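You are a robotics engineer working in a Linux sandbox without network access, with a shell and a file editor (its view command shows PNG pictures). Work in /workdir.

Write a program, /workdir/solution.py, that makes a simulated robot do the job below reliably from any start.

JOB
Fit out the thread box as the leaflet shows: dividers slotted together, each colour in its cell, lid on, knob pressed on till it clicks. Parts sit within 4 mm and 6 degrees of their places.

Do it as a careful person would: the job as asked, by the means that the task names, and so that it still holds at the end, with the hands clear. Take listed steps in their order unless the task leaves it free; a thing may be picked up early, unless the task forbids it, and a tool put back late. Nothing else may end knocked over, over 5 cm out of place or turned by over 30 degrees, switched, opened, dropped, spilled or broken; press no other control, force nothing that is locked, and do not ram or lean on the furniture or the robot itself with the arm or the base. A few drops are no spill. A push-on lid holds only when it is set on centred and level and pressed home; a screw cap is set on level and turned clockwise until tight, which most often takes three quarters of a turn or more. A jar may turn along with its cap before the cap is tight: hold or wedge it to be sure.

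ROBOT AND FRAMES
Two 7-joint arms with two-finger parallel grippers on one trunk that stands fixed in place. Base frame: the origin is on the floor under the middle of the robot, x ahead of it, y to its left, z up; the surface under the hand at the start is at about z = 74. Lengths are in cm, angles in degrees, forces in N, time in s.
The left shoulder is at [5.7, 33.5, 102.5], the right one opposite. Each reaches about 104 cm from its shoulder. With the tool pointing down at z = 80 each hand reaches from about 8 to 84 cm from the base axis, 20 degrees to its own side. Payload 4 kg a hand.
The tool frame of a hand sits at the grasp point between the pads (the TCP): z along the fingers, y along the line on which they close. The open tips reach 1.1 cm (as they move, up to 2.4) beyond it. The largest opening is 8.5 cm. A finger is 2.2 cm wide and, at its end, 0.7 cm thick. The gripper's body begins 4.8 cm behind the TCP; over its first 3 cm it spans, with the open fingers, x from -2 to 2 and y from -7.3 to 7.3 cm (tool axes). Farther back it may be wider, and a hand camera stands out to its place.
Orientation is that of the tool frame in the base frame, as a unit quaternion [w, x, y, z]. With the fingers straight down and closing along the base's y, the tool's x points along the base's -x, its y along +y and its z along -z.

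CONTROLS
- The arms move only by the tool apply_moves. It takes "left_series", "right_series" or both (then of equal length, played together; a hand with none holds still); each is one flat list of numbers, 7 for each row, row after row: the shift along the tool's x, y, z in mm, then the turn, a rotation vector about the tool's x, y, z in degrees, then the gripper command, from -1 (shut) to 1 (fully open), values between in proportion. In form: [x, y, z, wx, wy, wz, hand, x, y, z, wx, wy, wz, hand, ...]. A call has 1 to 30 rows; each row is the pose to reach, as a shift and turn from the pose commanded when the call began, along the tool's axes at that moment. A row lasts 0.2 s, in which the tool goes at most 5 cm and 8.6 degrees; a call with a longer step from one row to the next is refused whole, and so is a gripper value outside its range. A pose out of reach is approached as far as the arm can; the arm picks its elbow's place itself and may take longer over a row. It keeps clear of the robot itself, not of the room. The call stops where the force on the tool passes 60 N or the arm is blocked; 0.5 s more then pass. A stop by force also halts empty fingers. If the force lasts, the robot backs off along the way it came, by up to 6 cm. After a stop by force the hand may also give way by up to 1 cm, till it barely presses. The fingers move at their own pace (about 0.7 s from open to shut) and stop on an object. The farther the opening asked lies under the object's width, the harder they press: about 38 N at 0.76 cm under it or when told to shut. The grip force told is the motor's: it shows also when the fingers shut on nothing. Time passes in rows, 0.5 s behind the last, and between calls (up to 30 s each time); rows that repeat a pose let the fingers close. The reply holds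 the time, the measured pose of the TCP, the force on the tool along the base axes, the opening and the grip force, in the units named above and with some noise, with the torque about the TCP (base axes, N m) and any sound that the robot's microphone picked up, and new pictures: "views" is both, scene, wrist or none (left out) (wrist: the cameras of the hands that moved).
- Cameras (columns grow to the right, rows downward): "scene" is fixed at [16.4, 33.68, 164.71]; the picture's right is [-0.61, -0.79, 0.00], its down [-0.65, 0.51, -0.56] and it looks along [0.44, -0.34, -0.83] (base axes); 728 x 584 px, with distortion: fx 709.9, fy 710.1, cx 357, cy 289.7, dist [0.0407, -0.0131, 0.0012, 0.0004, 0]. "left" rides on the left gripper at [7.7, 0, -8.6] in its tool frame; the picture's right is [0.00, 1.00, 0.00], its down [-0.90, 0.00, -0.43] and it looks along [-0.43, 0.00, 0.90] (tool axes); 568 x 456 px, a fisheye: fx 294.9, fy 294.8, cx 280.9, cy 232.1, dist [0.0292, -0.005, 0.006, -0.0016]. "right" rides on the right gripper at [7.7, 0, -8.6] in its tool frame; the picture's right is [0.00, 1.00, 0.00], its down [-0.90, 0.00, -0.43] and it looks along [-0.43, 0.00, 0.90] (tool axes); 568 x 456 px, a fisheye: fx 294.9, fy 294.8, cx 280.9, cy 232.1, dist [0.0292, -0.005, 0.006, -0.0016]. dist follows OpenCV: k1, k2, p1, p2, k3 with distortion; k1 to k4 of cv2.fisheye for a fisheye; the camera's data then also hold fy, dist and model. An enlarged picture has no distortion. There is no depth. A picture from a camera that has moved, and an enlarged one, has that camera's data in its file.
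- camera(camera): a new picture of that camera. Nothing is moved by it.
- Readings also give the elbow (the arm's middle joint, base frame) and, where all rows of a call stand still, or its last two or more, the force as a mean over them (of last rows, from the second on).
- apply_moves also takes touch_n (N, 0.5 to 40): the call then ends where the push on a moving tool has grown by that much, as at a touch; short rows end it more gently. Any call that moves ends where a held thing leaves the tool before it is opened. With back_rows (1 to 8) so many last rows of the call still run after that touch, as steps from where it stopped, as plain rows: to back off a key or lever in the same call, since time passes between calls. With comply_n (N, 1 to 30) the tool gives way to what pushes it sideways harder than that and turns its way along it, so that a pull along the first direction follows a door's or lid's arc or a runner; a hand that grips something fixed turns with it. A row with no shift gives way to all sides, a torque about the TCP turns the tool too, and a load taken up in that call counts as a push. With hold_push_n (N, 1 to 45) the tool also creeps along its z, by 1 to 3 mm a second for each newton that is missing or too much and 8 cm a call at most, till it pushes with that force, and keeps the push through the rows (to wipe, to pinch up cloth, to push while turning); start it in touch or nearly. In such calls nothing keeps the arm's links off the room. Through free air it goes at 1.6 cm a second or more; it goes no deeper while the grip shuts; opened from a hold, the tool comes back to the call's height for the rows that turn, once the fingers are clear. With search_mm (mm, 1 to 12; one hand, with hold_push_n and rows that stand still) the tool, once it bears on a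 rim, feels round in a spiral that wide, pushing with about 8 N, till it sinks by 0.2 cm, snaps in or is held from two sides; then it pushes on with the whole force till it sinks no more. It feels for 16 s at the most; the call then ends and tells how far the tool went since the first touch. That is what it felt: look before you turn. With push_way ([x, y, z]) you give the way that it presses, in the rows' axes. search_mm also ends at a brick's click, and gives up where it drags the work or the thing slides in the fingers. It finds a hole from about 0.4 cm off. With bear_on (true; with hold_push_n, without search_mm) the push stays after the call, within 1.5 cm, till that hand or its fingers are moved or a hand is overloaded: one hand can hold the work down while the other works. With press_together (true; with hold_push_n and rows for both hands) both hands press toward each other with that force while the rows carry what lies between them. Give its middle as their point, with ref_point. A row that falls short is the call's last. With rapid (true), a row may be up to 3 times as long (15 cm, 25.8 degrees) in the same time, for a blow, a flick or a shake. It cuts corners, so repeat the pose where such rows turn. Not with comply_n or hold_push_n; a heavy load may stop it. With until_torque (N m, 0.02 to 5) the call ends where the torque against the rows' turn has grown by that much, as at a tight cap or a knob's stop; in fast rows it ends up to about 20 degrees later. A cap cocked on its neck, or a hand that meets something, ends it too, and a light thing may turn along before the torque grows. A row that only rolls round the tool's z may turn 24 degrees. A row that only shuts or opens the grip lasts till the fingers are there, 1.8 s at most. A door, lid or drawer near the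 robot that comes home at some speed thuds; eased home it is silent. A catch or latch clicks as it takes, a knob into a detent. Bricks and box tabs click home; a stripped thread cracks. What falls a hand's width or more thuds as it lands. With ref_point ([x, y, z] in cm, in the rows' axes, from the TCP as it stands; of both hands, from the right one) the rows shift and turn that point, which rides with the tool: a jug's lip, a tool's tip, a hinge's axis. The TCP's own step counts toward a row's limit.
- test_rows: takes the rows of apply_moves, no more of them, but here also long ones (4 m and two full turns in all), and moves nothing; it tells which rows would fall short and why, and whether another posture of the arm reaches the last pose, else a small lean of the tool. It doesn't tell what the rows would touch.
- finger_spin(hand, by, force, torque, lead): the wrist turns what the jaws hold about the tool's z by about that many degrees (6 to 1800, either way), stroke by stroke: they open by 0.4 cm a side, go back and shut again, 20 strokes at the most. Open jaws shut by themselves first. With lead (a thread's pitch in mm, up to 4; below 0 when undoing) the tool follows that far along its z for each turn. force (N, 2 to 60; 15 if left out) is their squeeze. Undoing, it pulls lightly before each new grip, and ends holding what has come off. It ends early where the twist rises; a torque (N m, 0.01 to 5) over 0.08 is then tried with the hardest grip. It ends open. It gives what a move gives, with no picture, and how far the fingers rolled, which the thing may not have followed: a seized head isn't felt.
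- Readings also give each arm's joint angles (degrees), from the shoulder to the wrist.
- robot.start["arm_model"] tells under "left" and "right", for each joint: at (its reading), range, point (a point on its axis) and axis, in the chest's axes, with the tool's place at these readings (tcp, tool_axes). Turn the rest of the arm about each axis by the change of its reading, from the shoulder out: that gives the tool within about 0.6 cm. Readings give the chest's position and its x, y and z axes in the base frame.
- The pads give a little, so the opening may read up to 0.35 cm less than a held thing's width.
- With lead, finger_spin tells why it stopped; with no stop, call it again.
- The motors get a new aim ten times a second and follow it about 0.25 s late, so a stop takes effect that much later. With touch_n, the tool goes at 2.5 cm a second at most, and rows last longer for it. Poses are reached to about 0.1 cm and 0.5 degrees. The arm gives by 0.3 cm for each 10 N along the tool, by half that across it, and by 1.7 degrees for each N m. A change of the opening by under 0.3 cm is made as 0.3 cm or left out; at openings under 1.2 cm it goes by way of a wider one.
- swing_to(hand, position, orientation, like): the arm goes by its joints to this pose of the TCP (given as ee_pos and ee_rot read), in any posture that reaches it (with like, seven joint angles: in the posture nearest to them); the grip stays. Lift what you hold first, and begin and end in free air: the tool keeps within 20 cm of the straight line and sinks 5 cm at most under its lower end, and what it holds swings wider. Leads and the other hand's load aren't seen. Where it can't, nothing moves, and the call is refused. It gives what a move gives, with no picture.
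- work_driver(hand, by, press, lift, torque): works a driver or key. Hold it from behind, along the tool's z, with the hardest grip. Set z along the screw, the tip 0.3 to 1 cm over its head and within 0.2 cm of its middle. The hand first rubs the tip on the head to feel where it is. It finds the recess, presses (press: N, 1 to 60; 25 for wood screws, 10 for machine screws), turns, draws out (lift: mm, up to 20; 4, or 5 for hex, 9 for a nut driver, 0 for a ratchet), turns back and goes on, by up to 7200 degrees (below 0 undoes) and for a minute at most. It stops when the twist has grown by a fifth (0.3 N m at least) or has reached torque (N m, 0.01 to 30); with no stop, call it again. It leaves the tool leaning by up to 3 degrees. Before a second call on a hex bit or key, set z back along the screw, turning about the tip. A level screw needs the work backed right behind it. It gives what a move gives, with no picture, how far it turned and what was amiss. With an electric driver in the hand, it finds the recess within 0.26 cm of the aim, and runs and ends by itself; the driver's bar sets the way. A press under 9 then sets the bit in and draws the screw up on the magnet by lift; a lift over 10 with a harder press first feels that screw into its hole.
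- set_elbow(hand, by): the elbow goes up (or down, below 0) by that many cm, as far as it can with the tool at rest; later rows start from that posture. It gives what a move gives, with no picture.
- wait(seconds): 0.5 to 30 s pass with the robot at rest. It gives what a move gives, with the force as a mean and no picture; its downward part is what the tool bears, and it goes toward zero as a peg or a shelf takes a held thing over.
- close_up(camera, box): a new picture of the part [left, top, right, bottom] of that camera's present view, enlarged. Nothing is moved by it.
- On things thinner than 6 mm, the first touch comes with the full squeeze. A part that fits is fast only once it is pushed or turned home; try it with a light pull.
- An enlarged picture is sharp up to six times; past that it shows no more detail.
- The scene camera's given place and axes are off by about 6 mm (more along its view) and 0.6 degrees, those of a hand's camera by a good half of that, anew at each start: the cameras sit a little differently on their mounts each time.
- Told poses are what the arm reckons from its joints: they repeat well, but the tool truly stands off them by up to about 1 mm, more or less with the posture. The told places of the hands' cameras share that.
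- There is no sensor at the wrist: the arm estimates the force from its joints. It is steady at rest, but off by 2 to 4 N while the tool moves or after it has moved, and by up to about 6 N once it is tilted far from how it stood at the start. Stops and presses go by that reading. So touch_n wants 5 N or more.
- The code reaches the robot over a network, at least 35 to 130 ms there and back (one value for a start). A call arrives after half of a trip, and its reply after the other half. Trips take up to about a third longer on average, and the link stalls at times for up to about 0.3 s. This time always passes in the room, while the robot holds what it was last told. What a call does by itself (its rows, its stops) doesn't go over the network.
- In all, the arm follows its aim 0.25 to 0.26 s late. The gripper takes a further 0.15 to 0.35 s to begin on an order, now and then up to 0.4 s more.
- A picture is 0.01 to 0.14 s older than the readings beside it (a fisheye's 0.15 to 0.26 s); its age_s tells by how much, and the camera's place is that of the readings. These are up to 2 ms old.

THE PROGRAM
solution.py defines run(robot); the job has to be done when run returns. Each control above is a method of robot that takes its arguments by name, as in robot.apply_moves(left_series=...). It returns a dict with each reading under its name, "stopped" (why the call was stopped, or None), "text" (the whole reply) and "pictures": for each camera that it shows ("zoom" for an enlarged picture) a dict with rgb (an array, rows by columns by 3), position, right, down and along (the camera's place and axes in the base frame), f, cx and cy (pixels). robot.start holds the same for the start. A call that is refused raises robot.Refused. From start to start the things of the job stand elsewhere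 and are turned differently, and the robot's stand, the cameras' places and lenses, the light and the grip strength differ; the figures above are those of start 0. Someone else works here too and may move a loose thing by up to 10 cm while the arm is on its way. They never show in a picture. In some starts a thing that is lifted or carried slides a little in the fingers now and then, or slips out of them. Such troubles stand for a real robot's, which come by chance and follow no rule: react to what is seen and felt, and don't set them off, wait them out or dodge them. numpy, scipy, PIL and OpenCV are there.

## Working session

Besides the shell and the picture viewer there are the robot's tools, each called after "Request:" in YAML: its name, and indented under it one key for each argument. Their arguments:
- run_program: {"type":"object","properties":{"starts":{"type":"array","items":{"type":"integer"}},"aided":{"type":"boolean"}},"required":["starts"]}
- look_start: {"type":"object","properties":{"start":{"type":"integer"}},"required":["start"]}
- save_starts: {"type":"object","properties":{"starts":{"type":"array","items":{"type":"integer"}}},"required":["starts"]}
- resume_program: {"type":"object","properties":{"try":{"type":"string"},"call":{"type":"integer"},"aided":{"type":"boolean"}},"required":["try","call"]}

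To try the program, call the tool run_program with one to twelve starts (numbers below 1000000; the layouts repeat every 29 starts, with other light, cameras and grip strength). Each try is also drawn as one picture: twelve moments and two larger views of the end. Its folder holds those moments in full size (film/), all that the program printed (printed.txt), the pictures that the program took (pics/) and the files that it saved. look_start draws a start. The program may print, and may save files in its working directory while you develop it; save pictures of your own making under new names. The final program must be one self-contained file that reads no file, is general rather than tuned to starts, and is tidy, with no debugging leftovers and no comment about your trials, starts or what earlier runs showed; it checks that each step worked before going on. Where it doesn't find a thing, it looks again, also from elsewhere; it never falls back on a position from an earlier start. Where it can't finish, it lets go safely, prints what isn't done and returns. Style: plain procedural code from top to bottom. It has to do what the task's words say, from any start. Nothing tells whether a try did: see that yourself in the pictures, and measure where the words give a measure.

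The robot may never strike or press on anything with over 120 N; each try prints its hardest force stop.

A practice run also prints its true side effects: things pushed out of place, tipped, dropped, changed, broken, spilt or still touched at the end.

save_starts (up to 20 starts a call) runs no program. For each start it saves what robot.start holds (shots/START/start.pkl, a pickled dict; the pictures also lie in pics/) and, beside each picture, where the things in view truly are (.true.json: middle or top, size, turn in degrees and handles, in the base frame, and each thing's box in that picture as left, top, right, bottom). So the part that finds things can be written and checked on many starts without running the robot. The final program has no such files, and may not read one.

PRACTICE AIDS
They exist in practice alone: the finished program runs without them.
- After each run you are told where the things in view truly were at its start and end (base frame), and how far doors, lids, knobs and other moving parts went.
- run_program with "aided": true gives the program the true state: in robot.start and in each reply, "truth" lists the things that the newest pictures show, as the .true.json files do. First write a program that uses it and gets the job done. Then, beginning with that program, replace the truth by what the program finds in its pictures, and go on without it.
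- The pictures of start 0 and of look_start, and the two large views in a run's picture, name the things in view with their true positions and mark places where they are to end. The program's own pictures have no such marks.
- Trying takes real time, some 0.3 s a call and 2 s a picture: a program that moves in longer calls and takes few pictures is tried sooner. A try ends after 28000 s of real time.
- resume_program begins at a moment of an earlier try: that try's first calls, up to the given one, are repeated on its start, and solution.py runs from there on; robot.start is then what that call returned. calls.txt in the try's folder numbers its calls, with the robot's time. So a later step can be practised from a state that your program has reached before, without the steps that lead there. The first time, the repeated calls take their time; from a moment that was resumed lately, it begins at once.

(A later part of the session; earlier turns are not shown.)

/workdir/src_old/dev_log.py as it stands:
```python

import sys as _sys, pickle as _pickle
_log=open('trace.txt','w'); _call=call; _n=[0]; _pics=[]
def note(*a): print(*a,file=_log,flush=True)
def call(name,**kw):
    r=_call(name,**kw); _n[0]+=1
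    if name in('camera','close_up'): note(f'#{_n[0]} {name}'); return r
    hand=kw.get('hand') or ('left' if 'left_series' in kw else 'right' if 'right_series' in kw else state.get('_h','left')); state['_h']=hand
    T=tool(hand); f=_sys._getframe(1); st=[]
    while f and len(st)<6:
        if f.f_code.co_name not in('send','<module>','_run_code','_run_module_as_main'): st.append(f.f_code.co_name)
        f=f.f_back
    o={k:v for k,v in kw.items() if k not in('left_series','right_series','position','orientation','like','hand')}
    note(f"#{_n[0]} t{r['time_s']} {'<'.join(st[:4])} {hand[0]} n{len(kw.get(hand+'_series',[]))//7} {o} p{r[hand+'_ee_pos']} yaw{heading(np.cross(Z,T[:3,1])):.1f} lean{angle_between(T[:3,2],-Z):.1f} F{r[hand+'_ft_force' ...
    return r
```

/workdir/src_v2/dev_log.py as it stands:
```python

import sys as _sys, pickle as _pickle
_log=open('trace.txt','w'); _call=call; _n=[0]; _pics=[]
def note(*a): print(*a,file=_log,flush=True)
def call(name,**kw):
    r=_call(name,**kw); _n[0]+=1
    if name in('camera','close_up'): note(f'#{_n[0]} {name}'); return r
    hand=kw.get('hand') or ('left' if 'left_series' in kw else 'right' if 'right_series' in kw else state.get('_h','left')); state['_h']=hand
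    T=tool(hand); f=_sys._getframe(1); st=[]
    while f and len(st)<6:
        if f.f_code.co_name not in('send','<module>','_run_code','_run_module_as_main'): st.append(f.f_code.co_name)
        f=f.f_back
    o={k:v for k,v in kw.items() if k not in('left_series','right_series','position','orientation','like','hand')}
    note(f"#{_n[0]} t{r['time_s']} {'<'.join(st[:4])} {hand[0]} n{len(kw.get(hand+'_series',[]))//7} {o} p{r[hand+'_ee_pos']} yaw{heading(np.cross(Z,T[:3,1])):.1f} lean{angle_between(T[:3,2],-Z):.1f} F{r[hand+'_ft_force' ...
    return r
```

```bash
cd /workdir && ls && wc -l src/*.py && ls runs | tail -20 && cat tr.sh mk.sh ed.py
```

```text
__pycache__
cal.pkl
cal_116.pkl
cal_122.pkl
dv.py
ed.py
leaf.py
lib0.py
lv.py
m0.pkl
m1.py
m2.py
m3.py
m4.py
m5.py
m6.py
mk.sh
mont.py
mv.py
ortho.py
p1.py
pics
runs
shots
solution.py
src
src_old
src_v2
src_v3
start0
tab.py
tr.sh
v1.py
v10.py
v2.py
v3.py
v4.py
v5.py
v6.py
v7.py
v8.py
v9.py
view
vt.py
w1.py
w2.py
w3.py
w4.py
   93 src/a_base.py
  120 src/b_motion.py
  181 src/c_shapes.py
  193 src/d_vision.py
   75 src/dev_log.py
  234 src/e_find.py
  176 src/f_plan.py
  236 src/g_look.py
  261 src/h_job.py
   46 src/t_geom.py
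   42 src/t_mech.py
   28 src/t_mech2.py
   23 src/t_mech3.py
   17 src/t_survey.py
 1725 total
016_start124
016_start125
016_start126
016_start127
017_start0
017_start11
017_start19
017_start5
018_start11
018_start19
018_start5
019_start0
019_start1
019_start11
019_start16
019_start2
019_start20
019_start27
019_start3
019_start7
#!/bin/bash
R=${1:-$(ls -d runs/* | tail -1)}
grep -v '^#[0-9]* camera\|^#[0-9]* close_up' $R/trace.txt | sed 's/; the commanded pose[^;]*\(got\|one\)//; s/<run//; s/stopped in row \([0-9]*\) ([a-z]* hand): the force on the tool changed by as much as was asked/TOUCH\1/; s/ {}//'
#!/bin/bash
cd /workdir; cat src/a_base.py src/b_motion.py src/c_shapes.py src/d_vision.py src/e_find.py src/f_plan.py src/g_look.py src/h_job.py > solution.py
[ "$1" = final ] || cat src/dev_log.py >> solution.py
python3 -m pyflakes solution.py 2>/dev/null | grep -v redefinition; python3 -m py_compile solution.py; wc -l solution.py
def sub(f,a,b,n=1):
    s=open(f'/workdir/src/{f}.py').read(); assert s.count(a)>=1,(f,a)
    assert n!=1 or s.count(a)==1,(f,a,s.count(a)); open(f'/workdir/src/{f}.py','w').write(s.replace(a,b))
def cut(f,a,b,new):
    s=open(f'/workdir/src/{f}.py').read(); i=s.index(a); j=s.index(b,i) if b else len(s); open(f'/workdir/src/{f}.py','w').write(s[:i]+new+s[j:])
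```

```bash
cd /workdir && cat src/a_base.py src/b_motion.py
```

```text
"""Fit out the thread box: dividers, nine reels, lid and knob, in the leaflet's order.

Lengths are in cm and angles in degrees; poses are 4 x 4 matrices in the base frame.
Things are found by fitting the edges of their known shapes to hand-camera pictures.
"""
import contextlib
import functools
import itertools

import cv2
import numpy as np
from scipy.optimize import linear_sum_assignment
from scipy.spatial.transform import Rotation

X, Y, Z = np.eye(3)
SIDE = {"left": 1, "right": -1}
TABLE, BOARD = 74.0, 0.6                       # height of the table, thickness of the parts boards
UPPER_ARM, FOREARM, WRIST = 42.1, 31.4, 30.95
OTHER = {"left": "right", "right": "left"}
ELBOW_LIMIT = -45                              # a wall stands to the right: no elbow goes beyond this y

state = {}                                     # robot, newest readings, camera mounts, known things


class Setback(Exception):
    """A step went otherwise than planned: the things have to be looked at anew."""


# ---------------------------------------------------------------- geometry

def turn(vector):
    return Rotation.from_rotvec(np.asarray(vector, float), degrees=True).as_matrix()


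def turn_vector(R):
    return Rotation.from_matrix(R).as_rotvec(degrees=True)


def frame(p=(0, 0, 0), R=np.eye(3)):
    T = np.eye(4)
    T[:3, :3], T[:3, 3] = R, p
    return T


def inverse(T):
    return frame(-T[:3, :3].T @ T[:3, 3], T[:3, :3].T)


def carry(T, points):
    return np.asarray(points, float) @ T[:3, :3].T + T[:3, 3]


def nudged(T, step):
    """T shifted and turned along its own axes by the six numbers of step."""
    return T @ frame(step[:3], turn(step[3:]))


def shifted(T, by):
    return frame(T[:3, 3] + by, T[:3, :3])


def unit(v):
    return v / (np.linalg.norm(v, axis=-1, keepdims=True) + 1e-12)


def wrap(angle, period=360.0):
    return (angle + period / 2) % period - period / 2


def heading(v):
    return np.degrees(np.arctan2(v[1], v[0]))


def angle_between(a, b):
    return np.degrees(np.arccos(np.clip(np.sum(unit(a) * unit(b), -1), -1, 1)))


def angle_about(a, b, axis):
    return np.degrees(np.arctan2(np.sum(np.cross(a, b) * axis, -1), np.sum(a * b, -1)))


def grid(*ranges):
    return np.array(list(itertools.product(*ranges)), float)


def aim(yaw, pitch=0.0, roll=0.0):
    """Fingers down with the camera toward yaw; a positive pitch swings them toward the camera's side."""
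    return turn(Z * yaw) @ np.diag([1.0, -1, -1]) @ turn(X * roll) @ turn(Y * pitch)


LENS = frame((7.7, 0, -8.6), np.array([[0, 1, 0], [-0.9028, 0, -0.43], [-0.43, 0, 0.9028]]).T)   # camera in the tool frame
MOUNT_PLAY = np.array([0.3, 0.3, 0.4, 0.4, 0.4, 0.4])


# ---------------------------------------------------------------- arms

def call(name, **arguments):
    reply = getattr(state["robot"], name)(**arguments)
    state["reply"] = {**state["reply"], **reply}
    state["heard"] += reply["text"].partition("heard:")[2]
    if state["load"]:
        state["load"]["thing"]["pose"] = tool(state["load"]["hand"]) @ state["load"]["hold"]
    return reply


def tool(hand):
    w, x, y, z = state["reply"][hand + "_ee_rot"]
    return frame(state["reply"][hand + "_ee_pos"], Rotation.from_quat([x, y, z, w]).as_matrix())


def gap(hand):
    return state["reply"][hand + "_finger_gap"]


def posture(hand, T):
    """Joint angles with the elbow high that give the tool pose T, and their strain (inf: out of reach)."""
    side, shoulder = SIDE[hand], state["shoulder"][hand]
    span = T[:3, 3] - WRIST * T[:3, 2] - shoulder
    reach = np.linalg.norm(span)
    if not 30 < reach < UPPER_ARM + FOREARM - 0.9:
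        return None, np.inf
    along = span / reach
    up = unit(Z - along[2] * along)
    swivel = np.arange(-30.0, 41, 5)
    foot = (UPPER_ARM ** 2 - FOREARM ** 2 + reach ** 2) / (2 * reach)
    out = np.outer(np.cos(np.radians(swivel)), up) + np.outer(np.sin(np.radians(swivel)), side * np.cross(up, along))
    elbow = foot * along + np.sqrt(UPPER_ARM ** 2 - foot ** 2) * out
    upper, fore = unit(elbow), unit(span - elbow)
    axis2, axis4 = unit(np.cross(Z, upper)), unit(np.cross(upper, fore))
    axis6 = unit(np.cross(fore, T[:3, 2]))
    axis6 *= np.where(np.sum(axis6 * axis4, 1) < 0, -1, 1)[:, None]
    q = np.stack([-side * np.degrees(np.arctan2(upper[:, 1], upper[:, 0])), angle_between(upper, Z),
                  side * angle_about(axis2, axis4, upper), angle_between(upper, fore),
                  side * angle_about(axis4, axis6, fore), angle_about(fore, T[:3, 2], axis6),
                  side * angle_about(axis6, -T[:3, 1], T[:3, 2])], 1)
    strain = ((swivel - 5) / 50) ** 2 + (np.maximum(abs(q) - [90, 90, 90, 120, 70, 95, 120], 0) ** 2).sum(1) / 900
    strain += (np.maximum(45 - q[:, 3], 0) / 20) ** 2 + (np.maximum(20 - abs(q[:, 5]), 0) / 25) ** 2
    strain[(abs(q) > [165, 120, 165, 140, 165, 112, 163]).any(1)] = np.inf
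    strain[shoulder[1] + np.minimum(elbow[:, 1], elbow[swivel == 0, 1]) < ELBOW_LIMIT] = np.inf
    return q[strain.argmin()], strain.min()


def lean_and_yaw(hand, T):
    """The tool's lean off the vertical and its yaw, counted without a jump over the wrist's whole range."""
    lean = unit(np.cross(-Z, T[:3, 2])) * angle_between(-Z, T[:3, 2])
    outward = heading(T[:3, 3] - WRIST * T[:3, 2] - state["shoulder"][hand])
    return lean, outward + wrap(heading(turn(-lean) @ T[:3, 0]) - outward)


def send(hand, poses, **options):
    start = inverse(tool(hand))
    command = float(np.clip(state["opening"][hand] / 4.25 - 1, -1, 1))
    rows = []
    for T in poses:
        step = start @ T
        rows += [*(10 * step[:3, 3]), *turn_vector(step[:3, :3]), command]
    return call("apply_moves", **{hand + "_series": [float(v) for v in rows]}, **options)["stopped"]


def way_to(hand, goal, step):
    """Poses that lead straight to the pose goal, easing in and out."""
    start = tool(hand)
    (lean, yaw), (end_lean, end_yaw) = lean_and_yaw(hand, start), lean_and_yaw(hand, goal)
    way, tip, twist = goal[:3, 3] - start[:3, 3], end_lean - lean, end_yaw - yaw
    count = int(1.25 * max(np.linalg.norm(way) / step, (abs(twist) + np.linalg.norm(tip)) / 7.5)) + 1
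    shares = np.arange(1, count + 1) / count
    shares -= 0.04 * np.sin(2 * np.pi * shares)
    return [frame(start[:3, 3] + s * way, turn(lean + s * tip) @ aim(yaw + s * twist)) for s in shares]


def move(hand, goal, step=4.0, **options):
    """Go straight to the pose goal. Returns why the move was stopped, or None."""
    poses = way_to(hand, goal, step)
    for first in range(0, len(poses), 30):
        stopped = send(hand, poses[first:first + 30], **options)
        if stopped:
            return stopped
    return None


def tuck_elbow():
    """Raise the right elbow where it has swung out toward the wall."""
    shoulder, T = state["shoulder"]["right"], tool("right")
    outward = unit(np.cross(T[:3, 3] - WRIST * T[:3, 2] - shoulder, Z))
    if (state["reply"]["right_elbow"] - shoulder) @ outward > 3:
        with contextlib.suppress(state["robot"].Refused):
            call("set_elbow", hand="right", by=15)


def swing(hand, goal):
    """Carry the empty hand through free air by its joints, into a well-behaved posture."""
    x, y, z, w = Rotation.from_matrix(goal[:3, :3]).as_quat()
    with contextlib.suppress(state["robot"].Refused):
        call("swing_to", hand=hand, position=goal[:3, 3].tolist(), orientation=[float(v) for v in (w, x, y, z)],
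             like=posture(hand, goal)[0].tolist())


def set_opening(hand, opening):
    state["opening"][hand] = opening
    here = tool(hand)
    return send(hand, [here] * 4)


def start_state(robot):
    model = robot.start["arm_model"]
    chest = np.array(robot.start["chest position"])
    state.clear()
    state.update(robot=robot, reply=robot.start, things={}, done=[], load=None, heard="",
                 wall=-np.inf, front_known=False, contents_checked=False,
                 opening={hand: 8.5 for hand in SIDE}, mount={hand: np.eye(4) for hand in SIDE},
                 lens={hand: lens_of(robot.start["pictures"][hand]) for hand in SIDE},
                 wood={hand: np.array([0.12, -0.19, 0]) for hand in SIDE},
                 shoulder={hand: chest + model[hand]["point"][1] for hand in SIDE})
```

```bash
cd /workdir && cat src/f_plan.py src/g_look.py
```

```text
# ---------------------------------------------------------------- where things belong, and how to take them there

ORDER = [*DIVIDERS, *THREAD, "lid", "knob"]
WIDTH = {"divider": 0.4, "reel": 3.5, "lid": 0.5, "knob": 2.4}       # where the fingers hold it
SPINS = range(0, 360, 15)
ENTRY = 4.3                                                          # so far over its place a load is clear of the box


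def places_of(name):
    """The poses that count as a thing's place: in the box, seen with its label in front, or on the lid."""
    if name == "knob":
        return [state["things"]["lid"]["pose"] @ frame(7.6 * Z, turn(Z * spin)) for spin in SPINS]
    if name == "lid":
        poses = [frame(2 * Z, turn(Z * spin)) for spin in range(0, 360, 90)]
    elif name in THREAD:
        row, column = divmod(list(THREAD).index(name), 3)
        poses = [frame((5.4 * (column - 1), 5.4 * (1 - row), 4.9), tipped(spin, flip)) for spin in SPINS for flip in (0, 180)]
    else:
        side = 2.7 if "first" in name else -2.7
        poses = [frame((0, side, 3.8), tipped(spin, 0)) if "lower" in name else frame((side, 0, 3.8), tipped(spin + 90, 180))
                 for spin in (0, 180)]
    return [state["things"]["box"]["pose"] @ pose for pose in poses]


def nearest_pose(poses, to):
    return max(poses, key=lambda pose: np.sum(pose[:3, :3] * to[:3, :3]))


def in_place(name):
    thing = state["things"][name]
    off = inverse(nearest_pose(places_of(name), thing["pose"])) @ thing["pose"]
    askew = angle_between(off[:3, 2], Z) if thing["kind"] in ("reel", "knob") else np.linalg.norm(turn_vector(off[:3, :3]))
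    if name == "lid":      # its skirt can only be down if it is round the walls
        return np.linalg.norm(off[:2, 3]) < 1 and abs(off[2, 3]) < 0.34 and askew < 5 and tilt_of(thing) < 2
    return np.linalg.norm(off[:3, 3]) < 0.34 and askew < 5


def spare_places(thing, tilts):
    """Poses with these tilts on free parts of the table, where a thing can be set down to be gripped anew."""
    spots = grid(range(38, 60, 2), range(-44, 45, 2), [TABLE])
    others = solids_of(other for other in state["things"].values() if other is not thing)
    level = np.all([ground_at(spots + rim) == TABLE for rim in circle(2.5, 0, 8)[:, :3]], 0)
    merit = np.minimum(distance_to(others, spots + 2 * Z), 13) - 0.15 * np.linalg.norm(spots - place(thing), axis=1) - 99 * ~level
    poses = []
    for _ in range(3):
        spot = spots[merit.argmax()]
        merit[np.linalg.norm(spots - spot, axis=1) < 9] = -999
        poses += [frame(spot + RESTS[thing["kind"]][abs(tilt)] * Z, tipped(spin, tilt)) for spin in range(0, 360, 30) for tilt in tilts]
    return poses


def next_places(name):
    """Lists of poses to bring a thing to next, the best first: its place, a quarter turn nearer upright, or just into the open."""
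    thing = state["things"][name]
    if stands(thing):
        return [places_of(name)]
    if thing["kind"] == "reel":
        return [spare_places(thing, (0, 180)), spare_places(thing, (90, -90))]
    if tilt_of(thing) > 125:
        return [[shifted(pose, 0.25 * Z) for pose in spare_places(thing, (90, -90))], spare_places(thing, (180,))]
    return [spare_places(thing, (0,)), spare_places(thing, (60, -60))]


def grip_at(tips, R, width):
    return frame(tips - R[:, 2] * tip_reach(width), R)


def divider_grips(pose):
    """By the middle of its top edge; a hand that has to lean tips the divider over its bottom edge as it shuts."""
    for end, pitch, roll in itertools.product((0, 180), range(-45, 50, 5), range(-24, 25, 4)):
        foot = frame(pose[:3, 3] - 1.8 * Z, turn(Z * (heading(pose[:3, 0]) + end)))
        leaning = foot @ frame(R=turn(X * roll))
        grip = leaning @ grip_at(3.6 * Z + 1.6 * aim(0, pitch)[:, 2], aim(0, pitch), 0.4)
        yield grip, leaning @ inverse(foot) @ pose, 2 + 0.07 * abs(roll), (roll / 10) ** 2 + (pitch / 35) ** 2


def lid_grips(pose):
    """By its peg, with the fingers' lowest corner on the collar."""
    for yaw, pitch in itertools.product(SPINS, range(-25, 26, 5)):
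        R = aim(yaw, pitch)
        tips = carry(pose, (6.45 + 0.6 * np.sin(np.radians(abs(pitch)))) * Z) + 0.5 * np.sign(pitch) * R[:, 0]
        yield grip_at(tips, R, 0.5), pose, 1.5, (pitch / 8) ** 2


def round_grips(thing):
    """Across the axis of a reel or the knob: from any side when it stands, else from either end."""
    pose, upright = thing["pose"], min(tilt_of(thing), 180 - tilt_of(thing)) < 8
    axis = pose[:3, 2] * (-1 if thing["kind"] == "reel" and pose[2, 2] < 0 else 1)
    if thing["kind"] == "knob":
        choices = [(along, depth, aside, 4 * (0.55 - depth) + abs(aside))
                   for along, depth in ((0.45, 0.55), (0.45, 0.35), (0.15, 0.25)) for aside in (-0.3, 0, 0.3)]
    elif upright:
        choices = [(1.9, 0.8, 0, 0), (2.3, 0.7, 0, 0.6), (2.5, 0.5, 0, 2)]
    else:
        choices = [(along, 0.7, 0, 0) for along in (-1.4, 0, 1.4)]
    yaws = SPINS if upright else heading(axis) + np.array([0, 180])
    for yaw, pitch, (along, depth, aside, cost) in itertools.product(yaws, (-45, -30, -15, 0, 15, 30, 45, 60), choices):
        R = aim(yaw, pitch)
        grip = grip_at(place(thing) + along * axis + R @ (aside, 0, depth), R, WIDTH[thing["kind"]])
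        square = unit(np.cross(R[:, 1], pose[:3, 2]))
        gripped = frame(place(thing), np.stack([square, np.cross(pose[:3, 2], square), pose[:3, 2]], 1))
        yield grip, gripped, WIDTH[thing["kind"]] + 1.5, cost + (pitch / 35) ** 2


def hand_line(T):
    return carry(T, np.outer((0, -10, -20, -30), Z))


def reach_cost(hand, T, alone=False):
    """The arm's strain at T and a little above it; inf where it can't get, or comes near the wall or the other hand."""
    apart = np.linalg.norm(hand_line(T)[:, None] - hand_line(tool(OTHER[hand])), axis=-1).min()
    if (apart < 16 and not alone) or carry(T, hand_points(8.5))[:, 1].min() < state["wall"]:
        return np.inf
    camera_low = max(-0.5 - T[2, 0], 0)
    return max(posture(hand, T)[1], posture(hand, shifted(T, ENTRY * Z))[1]) + 30 * camera_low ** 2


def room_cost(T, openings, obstacles):
    """Grows as the hand comes near the obstacles; inf where it would touch them or the ground."""
    local = np.vstack([hand_points(round(opening, 1)) for opening in openings])
    points, allowance = carry(T, local), 0.05 * np.maximum(-local[:, 2], 0)
    low = points[:, 2] < TABLE + 13
    points, allowance = points[low], allowance[low]
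    near = [solid for solid in obstacles if np.linalg.norm(solid[0][:3, 3] - T[:3, 3]) < 15 + solid[1].max()]
    room = (distance_to(near, points) - allowance).min() if near else 9
    floor = (points[:, 2] - ground_at(points) - allowance).min()
    return (0.6 / room) ** 2 + 0.15 / floor if room > 0.1 and floor > 0.1 else np.inf


def pose_costs(hand, thing):
    """A function that tells how hard a tool pose is for this hand, with the thing between fingers that open so far."""
    obstacles, known = solids_of(other for other in state["things"].values() if other is not thing), {}
    if thing["kind"] != "lid" and "lid" in state["things"]:
        obstacles += placed([block((0, 0, 6.3), (8, 8, 0.12))], state["things"]["lid"]["pose"])      # its window

    def cost(T, opening):
        key = (np.rint(T[:3] * 20 + 0.123).astype(int).tobytes(), opening)
        if key not in known:
            known[key] = reach_cost(hand, T) if T[2, 2] < -0.4 else np.inf
            if np.isfinite(known[key]):
                known[key] += room_cost(T, (WIDTH[thing["kind"]], opening), obstacles)
        return known[key]
    return cost


def best_goal(cost, thing, hold, goals, start):
    """The cost of the easiest of the goal poses for a thing held like this by a tool now at start, and that pose."""
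    ends = [goal @ inverse(hold) for goal in goals]
    costs = [cost(end, WIDTH[thing["kind"]] + 0.9) + 0.2 * np.linalg.norm(end[:3, 0] - start[:3, 0]) for end in ends]
    return min(costs), goals[np.argmin(costs)]


def plan_carry(hand, thing, goals):
    """The easiest way for this hand to take the thing and set it down in one of the goal poses; its cost is inf if there is none."""
    kind, cost = thing["kind"], pose_costs(hand, thing)
    grips = divider_grips(thing["pose"]) if kind == "divider" else lid_grips(thing["pose"]) if kind == "lid" else round_grips(thing)
    grips = sorted(((extra + cost(grip, opening), grip, pose, opening) for grip, pose, opening, extra in grips), key=lambda g: g[0])
    best = dict(cost=np.inf)
    for first, grip, pose, opening in grips:
        if first >= best["cost"]:
            break
        hold = inverse(grip) @ pose
        total = first + best_goal(cost, thing, hold, goals, grip)[0]
        if total < best["cost"]:
            best = dict(cost=total, hand=hand, thing=thing, grip=inverse(thing["pose"]) @ grip, hold=hold, opening=opening, goals=goals)
    return best


def viewpoint(hand, eye, target, alone=False):
    """The easiest tool pose with the camera at eye and the target well in its picture, or None."""
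    poses = [frame(eye - R @ LENS[:3, 3], R) for R in (aim(*angles) for angles in grid(SPINS, range(-30, 46, 15)))]
    askance = [angle_between(carry(inverse(T @ LENS), target), (0, -0.1, 1)) for T in poses]
    costs = [reach_cost(hand, T, alone) + (angle / 15) ** 2 if angle < 35 else np.inf for T, angle in zip(poses, askance)]
    return poses[np.argmin(costs)] if min(costs) < 12 else None


# ---------------------------------------------------------------- getting about and looking

VIEWS = [((60, 12, 108), -80, 0), ((42, 10, 106), 0, 25), ((64, 8, 108), -20, 25),       # the left camera's place, yaw and pitch
         ((70, 32, 108), 0, 25), ((46, 38, 108), 0, 25), ((58, 32, 108), 75, 15)]
VIEW_SHIFTS = [(0, 0, 0), (-3, 4, -4), (3, -3, -3)]


def is_held(thing):
    return bool(state["load"]) and state["load"]["thing"] is thing


def aloft(hand, T):
    """T, raised till the hand and its load pass over everything."""
    points, load = hand_points(round(state["opening"][hand], 1)), state["load"]
    if load and load["hand"] == hand:
        points = np.vstack([points, carry(load["hold"], SHAPES[load["thing"]["kind"]]["edges"][:, :3])])
    tops = [carry(thing["pose"], SHAPES[thing["kind"]]["edges"][:, :3])[:, 2].max() for thing in state["things"].values() if not is_held(thing)]
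    return shifted(T, Z * max(max([TABLE + 7.2, *tops]) + 1.4 - carry(T, points)[:, 2].min(), 0))


def expect_free(stopped):
    load = state["load"]
    if load and gap(load["hand"]) < 0.4 * WIDTH[load["thing"]["kind"]]:
        state["load"] = None
        state["things"].pop(load["name"])
        raise Setback(f"the {load['name']} slipped out of the fingers")
    if stopped:
        raise Setback(stopped)


def rise(hand):
    clear = aloft(hand, tool(hand))
    if clear[2, 3] > tool(hand)[2, 3] + 0.3:
        expect_free(move(hand, clear, step=1.5))


def travel(hand, goal):
    """Rise clear of everything and go to the pose goal, or to just above it."""
    rise(hand)
    goal, longest = aloft(hand, goal), 26 if hand == "left" else 9
    if np.allclose(goal, tool(hand), atol=[0.02, 0.02, 0.02, 0.3]):
        return
    poses = [aloft(hand, T) for T in way_to(hand, goal, 4.0)] + [goal]
    for part in np.array_split(poses, -(-len(poses) // longest)):
        expect_free(send(hand, part))
        tuck_elbow()


def open_wide(hand):
    rise(hand)
    if state["opening"][hand] < 8.5:
        set_opening(hand, 8.5)


def parking(hand):
    return frame((44, 31 * SIDE[hand], 102), aim(0))


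def park():
    for hand in sorted(SIDE, key=lambda hand: tool(hand)[2, 3]):
        travel(hand, parking(hand))


def photo(hand, target=None):
    """A picture by the hand's camera; with a target, an enlarged one of the 15 cm round that."""
    lens = dict(state["lens"][hand], camera=tool(hand) @ LENS)
    if target is not None:
        half = 15 * lens["focal"] / np.linalg.norm(target - eye_of(lens))
        corners = np.clip(project(lens, target) + [-half, half], 0, lens["size"] - 1).astype(int)
        if np.ptp(corners, axis=0).min() > 60:
            return picture_from(call("close_up", camera=hand, box=corners.ravel().tolist())["pictures"]["zoom"], hand)
    return picture_from(call("camera", camera=hand)["pictures"][hand], hand)


def watch_box(hand):
    """Take the idle hand out of the way, to where its camera sees the box and what is held over it from the side."""
    box = place(state["things"]["box"])
    pose = viewpoint(hand, box + (-20, 29 * SIDE[hand], 30), box + 8 * Z, alone=True)
    open_wide(hand)
    travel(hand, parking(hand) if pose is None else pose)


def look_from(eyes, target):
    """Pictures of the target from those of the eyes that the hand on its side can reach."""
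    hand, pictures = near_hand(np.mean([target, *eyes], 0)), []
    watch_box(OTHER[hand])
    open_wide(hand)
    for eye in eyes:
        pose = viewpoint(hand, eye, target) if eye[0] < 82 else None
        if pose is not None:
            travel(hand, pose)
            pictures.append(photo(hand))
    return pictures


def near_hand(point):
    return "left" if point[1] > place(state["things"]["box"])[1] else "right"


def survey(shift):
    """Pictures of the whole table, by the hands that are free."""
    pictures = []
    park()
    for hand, side in SIDE.items():
        if not (state["load"] and state["load"]["hand"] == hand):
            open_wide(hand)
            for eye, yaw, pitch in VIEWS:
                R = aim(side * yaw, pitch)
                travel(hand, frame(np.add(eye, shift) * (1, side, 1) - R @ LENS[:3, 3], R))
                pictures.append(photo(hand))
            travel(hand, parking(hand))
    return pictures


def contents():
    """The things in and on the box."""
    into_box = inverse(state["things"]["box"]["pose"])
    return {name: thing for name, thing in state["things"].items()
            if name != "box" and not is_held(thing) and abs(carry(into_box, place(thing))[:2]).max() < 8}


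def base_name():
    """What shows where the box is: the box itself, or its lid once that covers it."""
    return "lid" if "lid" in state["done"] else "box"


def move_box(pose):
    """Note a new pose of the base; the box and all that it holds go along."""
    change = pose @ inverse(state["things"][base_name()]["pose"])
    for thing in [state["things"]["box"], *contents().values()]:
        thing["pose"] = change @ thing["pose"]


def refit(name, pictures, play=None, free=()):
    """Bring what is known of a thing's pose up to date; False if the pictures don't show it there."""
    thing = state["things"][name]
    trial = dict(thing, play=thing["play"] if play is None else play)
    others = [other for other in state["things"].values() if other is not thing]
    fit([trial], pictures, others, (0.7, 0.25, 0, 0), free)
    if evidence(trial, pictures, others) < 0.8 * CLEAR[thing["kind"]]:
        return False
    settle(trial)
    if name == base_name():
        move_box(trial["pose"])
    thing.update(trial)
    return True


def confirm(name, pictures):
    """See where a thing has ended: in its place, if the pictures bear that out about as well as any pose near it."""
    thing, others = state["things"][name], [other for key, other in state["things"].items() if key != name]
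    there = dict(thing, pose=nearest_pose(places_of(name), thing["pose"]), play=RESTING / 4)
    fit([there], pictures, others, (0.2, 0, 0))
    found = refit(name, pictures, UPRIGHT)
    if evidence(there, pictures, others) < max(0.8 * CLEAR[thing["kind"]], found * evidence(thing, pictures, others) - 0.06):
        return found
    thing.update(there, play=RESTING)
    return True


def find_box_again(pictures):
    """Look for a box that has been shifted."""
    things, base = state["things"], base_name()
    state["things"] = {}
    search([base], pictures, *AREA, [TABLE + 2 * (base == "lid")])
    found, state["things"] = state["things"].get(base), things
    if not found:
        raise Setback("the box is not to be seen")
    move_box(nearest_pose([found["pose"] @ frame(R=turn(Z * spin)) for spin in range(0, 360, 90)], things[base]["pose"]))


def first_look(pictures):
    things = state["things"]
    calibrate(pictures)
    if "box" not in things:
        raise Setback("the box is not to be seen")
    search(NAMES, pictures, *AREA, FLOORS[:2])
    map_ground(pictures)
    state["wall"] = min(place(thing)[1] - 9 * (thing["kind"] == "lid") for thing in things.values()) - 11
    for pair in (DIVIDERS[:2], DIVIDERS[2:]):
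        if all(name in things for name in pair):
            things.update(zip(pair, sorted((things[name] for name in pair), key=lambda thing: place(thing)[0])))


def recheck(names, pictures):
    """Forget those of these things that the pictures don't show, and take up again the steps that have come undone."""
    for name in names:
        if not (confirm if name in state["done"] else refit)(name, pictures):
            del state["things"][name]
        if name in state["done"] and not (name in state["things"] and in_place(name)):
            state["done"].remove(name)


def take_stock(shift):
    """Survey the table: check the things that are known and look for the others."""
    things, pictures, base = state["things"], survey(shift), base_name()
    if "box" not in things:
        return first_look(pictures)
    if not refit(base, pictures):
        find_box_again(pictures)
    if not state["load"]:
        recheck([name for name in ORDER if name in things and (name not in state["done"] or (name in THREAD and base == "box"))], pictures)
        middle = place(things["box"])[:2]
        search(NAMES, pictures, middle - 12, middle + 12, FLOORS[2:4] if base == "box" else FLOORS[4:])
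        search(NAMES, pictures, *AREA, FLOORS[:2])


def find_front():
    """Turn the box's frame so that its front is the side with the label."""
    box = state["things"]["box"]
    options = [dict(box, pose=box["pose"] @ frame(R=turn(Z * half))) for half in (0, 180)]
    pictures = []
    for aside in (0, 8, -8):
        for option in options:
            eye, label = carry(option["pose"], [(aside, -25, 24), (0, -9.5, 1)])
            pictures += look_from([eye], label) if eye[0] < 82 else []
        front, back = (max(label_marks(pictures, option), default=0.45) for option in options)
        if abs(front - back) > 0.3:
            box["pose"], state["front_known"] = options[int(back > front)]["pose"], True
            return
    raise Setback("the box's label is not to be seen")


def inspect(name):
    """Make out how a small or tumbled thing lies, from close by on several sides."""
    things = state["things"]
    middle = place(things[name])
    pictures = look_from([middle + turn(Z * bearing) @ (8, 0, 21) for bearing in (60, 180, 300)], middle)
    if len(pictures) > 1:
        floors = [floor for floor in FLOORS if 0 < middle[2] - floor < 4]
        del things[name]
        search([name], pictures, middle[:2] - 5, middle[:2] + 5, floors, attitudes=[True])
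    if name not in things:
        raise Setback(f"the {name} is no longer where it was")
```

```bash
cd /workdir && cat src/h_job.py src/dev_log.py
```

```text
# ---------------------------------------------------------------- the job

IN_HAND = np.array([0.4, 0.05, 0.4, 1, 8, 1])            # play of a held thing, along the tool's axes
TOUCH = {"divider": 14, "reel": 8, "lid": 10, "knob": 7}     # force at which a thing counts as set down
MOST_SETBACKS = 4
THREADING = [(0.08, 4.9, 6), (0.08, 3.4, 6), (0.45, 3.4, 6), (0.45, 2.9, 0), (0.35, 2.5, 0)]   # along, up and tilt


def lower(hand, goal, touch):
    """Go down to the pose goal till something is touched; how far above it the hand has stopped."""
    move(hand, goal, step=0.45, touch_n=touch)
    expect_free(None)
    return tool(hand)[2, 3] - goal[2, 3]


def make_plan(name):
    thing = state["things"][name]
    hand = near_hand(place(thing))
    for hand in (hand, OTHER[hand]):
        watch_box(OTHER[hand])
        plans = []
        for goals in next_places(name):
            plans.append(plan_carry(hand, thing, goals))
            if plans[-1]["cost"] < 6:
                break
        plan = min(plans, key=lambda plan: plan["cost"])
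        if np.isfinite(plan["cost"]):
            return dict(plan, name=name, final=stands(thing))
    raise Setback(f"no hand can get at the {name}")


def close_in(plan):
    """Bring the open hand just over the thing, looking at it twice on the way; at a divider, from its near side."""
    hand, name, thing = plan["hand"], plan["name"], plan["thing"]
    aside = thing["pose"][:3, 1] * np.sign((state["shoulder"][hand] - place(thing)) @ thing["pose"][:3, 1]) * (name in DIVIDERS)
    travel(hand, shifted(thing["pose"] @ plan["grip"], 9 * aside))
    found = refit(name, [photo(hand)])
    if found and name in DIVIDERS:
        travel(hand, shifted(thing["pose"] @ plan["grip"], 4.5 * aside))
    elif found:
        found = lower(hand, shifted(thing["pose"] @ plan["grip"], 2.4 * Z), 8) < 0.4
    if not (found and refit(name, [photo(hand)])):
        raise Setback(f"the {name} is no longer where it was")
    if name in DIVIDERS:
        travel(hand, thing["pose"] @ plan["grip"])
    else:
        move(hand, shifted(thing["pose"] @ plan["grip"], 2.2 * Z))


def take(name):
    if name == "knob" or not stands(state["things"][name]):
        inspect(name)
    plan = make_plan(name)
    hand, thing = plan["hand"], plan["thing"]
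    rise(hand)
    set_opening(hand, plan["opening"])
    close_in(plan)
    sink = 0.25 * (name == "lid")
    if lower(hand, shifted(thing["pose"] @ plan["grip"], -sink * Z), 8) > sink + 0.25:
        raise Setback(f"the fingers met something at the {name}")
    set_opening(hand, 0)
    if not 0.45 * WIDTH[thing["kind"]] < gap(hand) < WIDTH[thing["kind"]] + 0.3:
        set_opening(hand, plan["opening"])
        raise Setback(f"the fingers missed the {name}")
    state["load"] = dict(plan, origin=thing["pose"])
    rise(hand)


def both_views(hand, base):
    """Pictures by the working hand and by the watching one, whose camera is matched to the other's on the base."""
    target = (place(state["things"][base]) + tool(hand)[:3, 3]) / 2
    pictures = [photo(hand), photo(OTHER[hand], target)]
    expect_free(None)
    if not refit(base, pictures, free=[OTHER[hand]]):
        raise Setback(f"the {base} is no longer where it was")
    return pictures


def refit_hold(pictures):
    """See how the load sits between the fingers now."""
    load = state["load"]
    thing, T = load["thing"], tool(load["hand"])
    others = [other for other in state["things"].values() if other is not thing]
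    trial = dict(thing, play=IN_HAND, axes=T[:3, :3])
    fit([trial], pictures, others, searches=(0.7, 0.4, 0.2, 0, 0))
    if evidence(trial, pictures, others) > 0.6 * CLEAR[thing["kind"]]:
        thing["pose"], load["hold"] = trial["pose"], inverse(T) @ trial["pose"]


def end_pose(choose):
    """The tool pose that puts the load where it is to go: chosen anew, or turned as little as need be."""
    load = state["load"]
    hand, thing = load["hand"], load["thing"]
    goals = places_of(load["name"]) if load["final"] else load["goals"]
    cost, goal = best_goal(pose_costs(hand, thing), thing, load["hold"], goals, tool(hand)) if choose else (np.inf, None)
    if np.isinf(cost):
        least = min(np.linalg.norm(goal[:3, 3] - place(thing)) for goal in goals)
        goal = nearest_pose([goal for goal in goals if np.linalg.norm(goal[:3, 3] - place(thing)) < least + 1], thing["pose"])
    return goal @ inverse(load["hold"])


def thread_in(hand, end):
    """Put a divider in one end first: that end finds its guide and the wall, and then the other end has room."""
    goal = end @ state["load"]["hold"]
    levels = [frame(goal[:3, 3], turn(Z * (heading(goal[:3, 0]) + half))) for half in (0, 180)]
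    ways = [[level @ frame((along, 0, up), turn(Y * tilt)) @ inverse(level) @ end for along, up, tilt in THREADING] for level in levels]
    way = min(ways, key=lambda way: posture(hand, way[0])[1])
    if lower(hand, way[0], 8) > 0.4:
        return False
    poses = [frame(a[:3, 3] + share * (b - a)[:3, 3], turn(share * turn_vector(b[:3, :3] @ a[:3, :3].T)) @ a[:3, :3])
             for a, b in zip(way, way[1:]) for share in np.arange(1, 7) / 6]
    if send(hand, poses, touch_n=TOUCH["divider"]):
        return False
    return lower(hand, shifted(way[-1], -(THREADING[-1][1] + 0.1) * Z), TOUCH["divider"]) < 1.6


def set_down(hand, end):
    """Lower the load till it stands; False if it is held up on the way."""
    load = state["load"]
    if load["final"] and load["name"] in DIVIDERS:
        return thread_in(hand, end)
    entry = shifted(end, Z * (ENTRY if load["final"] and load["name"] != "knob" else 1.5))
    return lower(hand, entry, 8) < 0.4 and lower(hand, shifted(end, -0.15 * Z), TOUCH[load["thing"]["kind"]]) < 0.5


def press_home(hand, name):
    """Press a divider down with the shut fingertips, and feel by their height that it is seated."""
    move(hand, shifted(tool(hand), 3.2 * Z), step=1)
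    set_opening(hand, 0)
    top = place(state["things"]["box"])[2] + 5.6
    tips = carry(tool(hand), grid((-1.1, 1.1), [0], [tip_reach(0)]))
    seated = shifted(tool(hand), (top - tips[:, 2].min()) * Z)
    for depth in (0.4, 0.9):
        if lower(hand, shifted(seated, -depth * Z), 38) < depth + 0.15:
            return
    raise Setback(f"the {name} does not go right down")


def put():
    """Set the load down, aiming by both cameras, and check where it has ended."""
    load = state["load"]
    hand, name, thing = load["hand"], load["name"], load["thing"]
    watch_box(OTHER[hand])
    state["heard"] = ""
    for _ in range(5):
        travel(hand, end_pose(True))
        refit_hold(both_views(hand, base_name()) if load["final"] else [photo(hand), photo(OTHER[hand], place(thing))])
        end = end_pose(False)
        near = np.allclose(end[:3, :3], tool(hand)[:3, :3], atol=0.2) and np.allclose(end[:2, 3], tool(hand)[:2, 3], atol=2.5)
        if near and set_down(hand, end):
            break
    else:
        raise Setback(f"the {name} does not go down into its place")
    state["load"] = None
    set_opening(hand, gap(hand) + 1.1)
    if load["final"] and name in DIVIDERS:
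        press_home(hand, name)
    rise(hand)
    if not load["final"]:
        found = refit(name, [photo(hand), photo(OTHER[hand], place(thing))], LOOSE)
    elif name == "lid":
        found = both_views(hand, "lid")
    else:
        found = confirm(name, both_views(hand, base_name()))
    if not found:
        raise Setback(f"the {name} is not where it was set down")


def check_contents():
    """Look into the full box from two sides before it is shut."""
    middle = place(state["things"]["box"]) + 6 * Z
    pictures = look_from([middle + (-7, 7, 22), middle + (-7, -5, 22)], middle)
    if not (pictures and refit("box", pictures)):
        raise Setback("the box is no longer where it was")
    recheck(THREAD, pictures)
    state["contents_checked"] = THREAD.keys() <= set(state["done"])


def press_knob():
    """Press on the knob with the shut fingers till it clicks."""
    top, options = carry(state["things"]["knob"]["pose"], 1.03 * Z), []
    for hand, yaw, pitch in itertools.product(SIDE, SPINS, range(-25, 26, 5)):
        R = aim(yaw, pitch)
        T = grip_at(top + R @ (0.9 * np.sign(pitch), 0, 0), R, 0)
        options.append((reach_cost(hand, T) + (pitch / 10) ** 2 + 0.2 * np.linalg.norm((T - tool(hand))[:3, 0]), hand, T))
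    _, hand, T = min(options, key=lambda option: option[0])
    watch_box(OTHER[hand])
    rise(hand)
    set_opening(hand, 0)
    travel(hand, T)
    lower(hand, shifted(T, -0.3 * Z), 6)
    for force in (27, 34):
        if "snap" not in state["heard"]:
            send(hand, [tool(hand)] * 10, hold_push_n=force, push_way=(-T[2, :3]).tolist())
    move(hand, shifted(tool(hand), 5 * Z), step=1)
    open_wide(hand)
    if not (confirm("knob", both_views(hand, "lid")) and in_place("knob") and "snap" in state["heard"]):
        raise Setback("the knob has not clicked on")


def not_done():
    return [name for name in ORDER if name not in state["done"]]


def next_step():
    """Do the next thing that the leaflet asks for."""
    name = not_done()[0]
    if state["load"]:
        put()
    elif not state["front_known"]:
        find_front()
    elif name not in state["things"]:
        raise Setback(f"the {name} is not to be seen")
    elif in_place(name):
        if name == "knob":
            press_knob()
        state["done"].append(name)
    elif name == "lid" and not state["contents_checked"]:
        check_contents()
    else:
        take(name)


def put_back():
    """Set a load that can't be placed down again where it came from."""
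    if state["load"]:
        state["load"].update(final=False, goals=[state["load"]["origin"]])
        put()


def work(look_anew=True):
    """Go through the leaflet's steps; after a setback, look at everything anew."""
    setbacks = 0
    for _ in range(150):
        if setbacks > MOST_SETBACKS or not not_done():
            return
        try:
            if look_anew:
                take_stock(VIEW_SHIFTS[setbacks % len(VIEW_SHIFTS)])
            look_anew = False
            next_step()
        except (Setback, state["robot"].Refused) as setback:
            print(f"Setback: {setback}.")
            setbacks, look_anew = setbacks + 1, True


def finish():
    for step in (put_back, park):
        with contextlib.suppress(Setback, state["robot"].Refused):
            step()
    print("Not done: " + ", ".join(not_done()) + "." if not_done() else "The thread box is fitted out.")


def run(robot):
    start_state(robot)
    for hand in SIDE:
        swing(hand, parking(hand))
    work()
    finish()

import sys as _sys, pickle as _pickle, time as _time, traceback as _tb
np.set_printoptions(precision=2,suppress=True,linewidth=250)
_log=open('trace.txt','w'); _call=call; _n=[0]; _truth={}; _rec=[]
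def note(*a): print(*a,file=_log,flush=True)
def call(name,**kw):
    r=_call(name,**kw); _n[0]+=1
    if name in('camera','close_up'):
        if r.get('truth') is not None: _truth[kw['camera']]=(_n[0],r['truth'])
        return r
    hand=kw.get('hand') or ('left' if 'left_series' in kw else 'right' if 'right_series' in kw else state.get('_h','left')); state['_h']=hand
    T=tool(hand); f=_sys._getframe(1); st=[]
    while f and len(st)<6:
        if f.f_code.co_name not in('send','move','w','<module>','run','next_step','_run_code','_run_module_as_main'): st.append(f.f_code.co_name)
        f=f.f_back
    o={k:v for k,v in kw.items() if k not in('left_series','right_series','position','orientation','like','hand','push_way')}
    note(f"#{_n[0]} t{r['time_s']:.0f} {'<'.join(st[:2])} {hand[0]} n{len(kw.get(hand+'_series',[]))//7} {o or ''} p{r[hand+'_ee_pos']} y{heading(np.cross(Z,T[:3,1])):.0f}p{np.degrees(np.arcsin(T[2,0])):.0f}r{np.degrees(np.arcsin(T[2,1])):.0f} F{r[hand+'_ft_force']} g{gap(hand)} q{[round(v) for v in r[hand+'_joint angles']]} e{r[hand+'_elbow'][1]:.0f}"+(f" d{10*(T[:3,3]-state['_goal'][:3,3]).round(2)}{turn_vector(T[:3,:3]@state['_goal'][:3,:3].T).round(1)}" if name=='apply_moves' else ''), r['stopped'] or '', ' '.join(l for l in r['text'].split('\n') if l and not l.startswith(('time_s','left','right','chest','stopped'))))
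    return r
_send=send
def send(hand,poses,**o):
    state['_goal']=poses[-1]; r=_send(hand,poses,**o); return r
def _cmp(name,t):
    k=t['kind']; c=carry(t['pose'],(0,0,{'box':2.8,'lid':3.6}.get(k,0)))
    s=f"{name} {c} y{heading(t['pose'][:3,0]):.1f} t{tilt_of(t):.1f}"
    C=[(n,v) for n,tr in _truth.values() for v in tr if (name+' reel'==v['name'] if k=='reel' else k in v['name'] and not(k=='lid' and 'knob' in v['name']))]
    if C:
        C=[x for x in C if x[0]>=_n[0]-1] or C
        n,v=min(C,key=lambda x:np.linalg.norm(c-x[1]['centre'])+(1e-3*(_n[0]-x[0])))
        s+=f" | err{c-v['centre']} y{v['yaw']} t{v['tilt']}"+(' OLD' if n<_n[0]-1 else '')
    return s
_photo=photo
def photo(hand,target=None):
    p=_photo(hand,target); p['n']=_n[0]; key=hand if p['bend'] is not None else 'zoom'
    _rec.append(dict(n=_n[0],hand=hand,reply={k:v for k,v in state['reply'].items() if k not in('pictures','text')},data={k:v for k,v in state['reply']['pictures'][key].items() if k!='rgb'},
       state=_pickle.dumps({k:v for k,v in state.items() if k not in('robot','reply','ground')})))
    return p
_refit=refit
def refit(name,pictures,play=None,free=()):
    t=state['things'][name]; b=t['pose']; ok=_refit(name,pictures,play,free)
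    if len(pictures)<5 or not ok: note('   refit',[p['n'] for p in pictures][:3],'OK' if ok else 'FAILED',f"ev{evidence(t,pictures,state['things'].values()):.2f} moved{np.linalg.norm(t['pose'][:3,3]-b[:3,3]):.2f}",_cmp(name,t))
    return ok
_rh=refit_hold
def refit_hold(pictures):
    L=state['load']; b=L['hold']; pre=_cmp(L['name'],L['thing']); e0=evidence(L['thing'],pictures,state['things'].values()); r=_rh(pictures)
    note('   hold',[p['n'] for p in pictures],f"ev{e0:.2f}>{evidence(L['thing'],pictures,state['things'].values()):.2f} d{L['hold'][:3,3]-b[:3,3]}{turn_vector(L['hold'][:3,:3]@b[:3,:3].T)} before",pre.split('|')[-1],'after',_cmp(L['name'],L['thing']))
    return r
_cf=confirm
def confirm(name,pictures):
    ok=_cf(name,pictures); t=state['things'][name]
    note('   confirm',ok,in_place(name),f"ev{evidence(t,pictures,state['things'].values()):.2f}",_cmp(name,t)); return ok
_ts=take_stock
def take_stock(*a):
    _ts(*a); note('STOCK',[n for n in NAMES if n not in state['things']],'missing; wall',state['wall'])
    for n,t in state['things'].items(): note('    ',_cmp(n,t),f"ev{t['evidence']:.2f}")
_mp=make_plan
def make_plan(name):
    p=_mp(name); note(f"PLAN {name} {p['hand']} cost {p['cost']:.1f} final {p['final']} from",_cmp(name,p['thing'])); return p
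_lm=label_marks
def label_marks(*a):
    r=_lm(*a); note('   label',np.array(r)); return r
_S=Setback.__init__
def _si(self,*a): _S(self,*a); note('SETBACK',*a)
Setback.__init__=_si
_ns=next_step; _steps={}
def next_step():
    _steps[_n[0]]=_pickle.dumps({k:v for k,v in state.items() if k not in('robot','reply')}); note('STEP at',_n[0]); _ns()
_run=run
def run(robot):
    t0=_time.time()
    try:
        if robot.start['time_s']>1:
            n,s=_pickle.load(open('/workdir/resume.pkl','rb')); _n[0]=n; state.update(_pickle.loads(s),robot=robot,reply=robot.start); work(False); finish()
        else: _run(robot)
    except Exception: note(_tb.format_exc()); print(_tb.format_exc()[-600:])
    note('END',round(_time.time()-t0),'s',round(_time.process_time()),'cpu'); _pickle.dump(dict(rec=_rec,steps=_steps,ground=state.get('ground')),open('rec.pkl','wb'))
```

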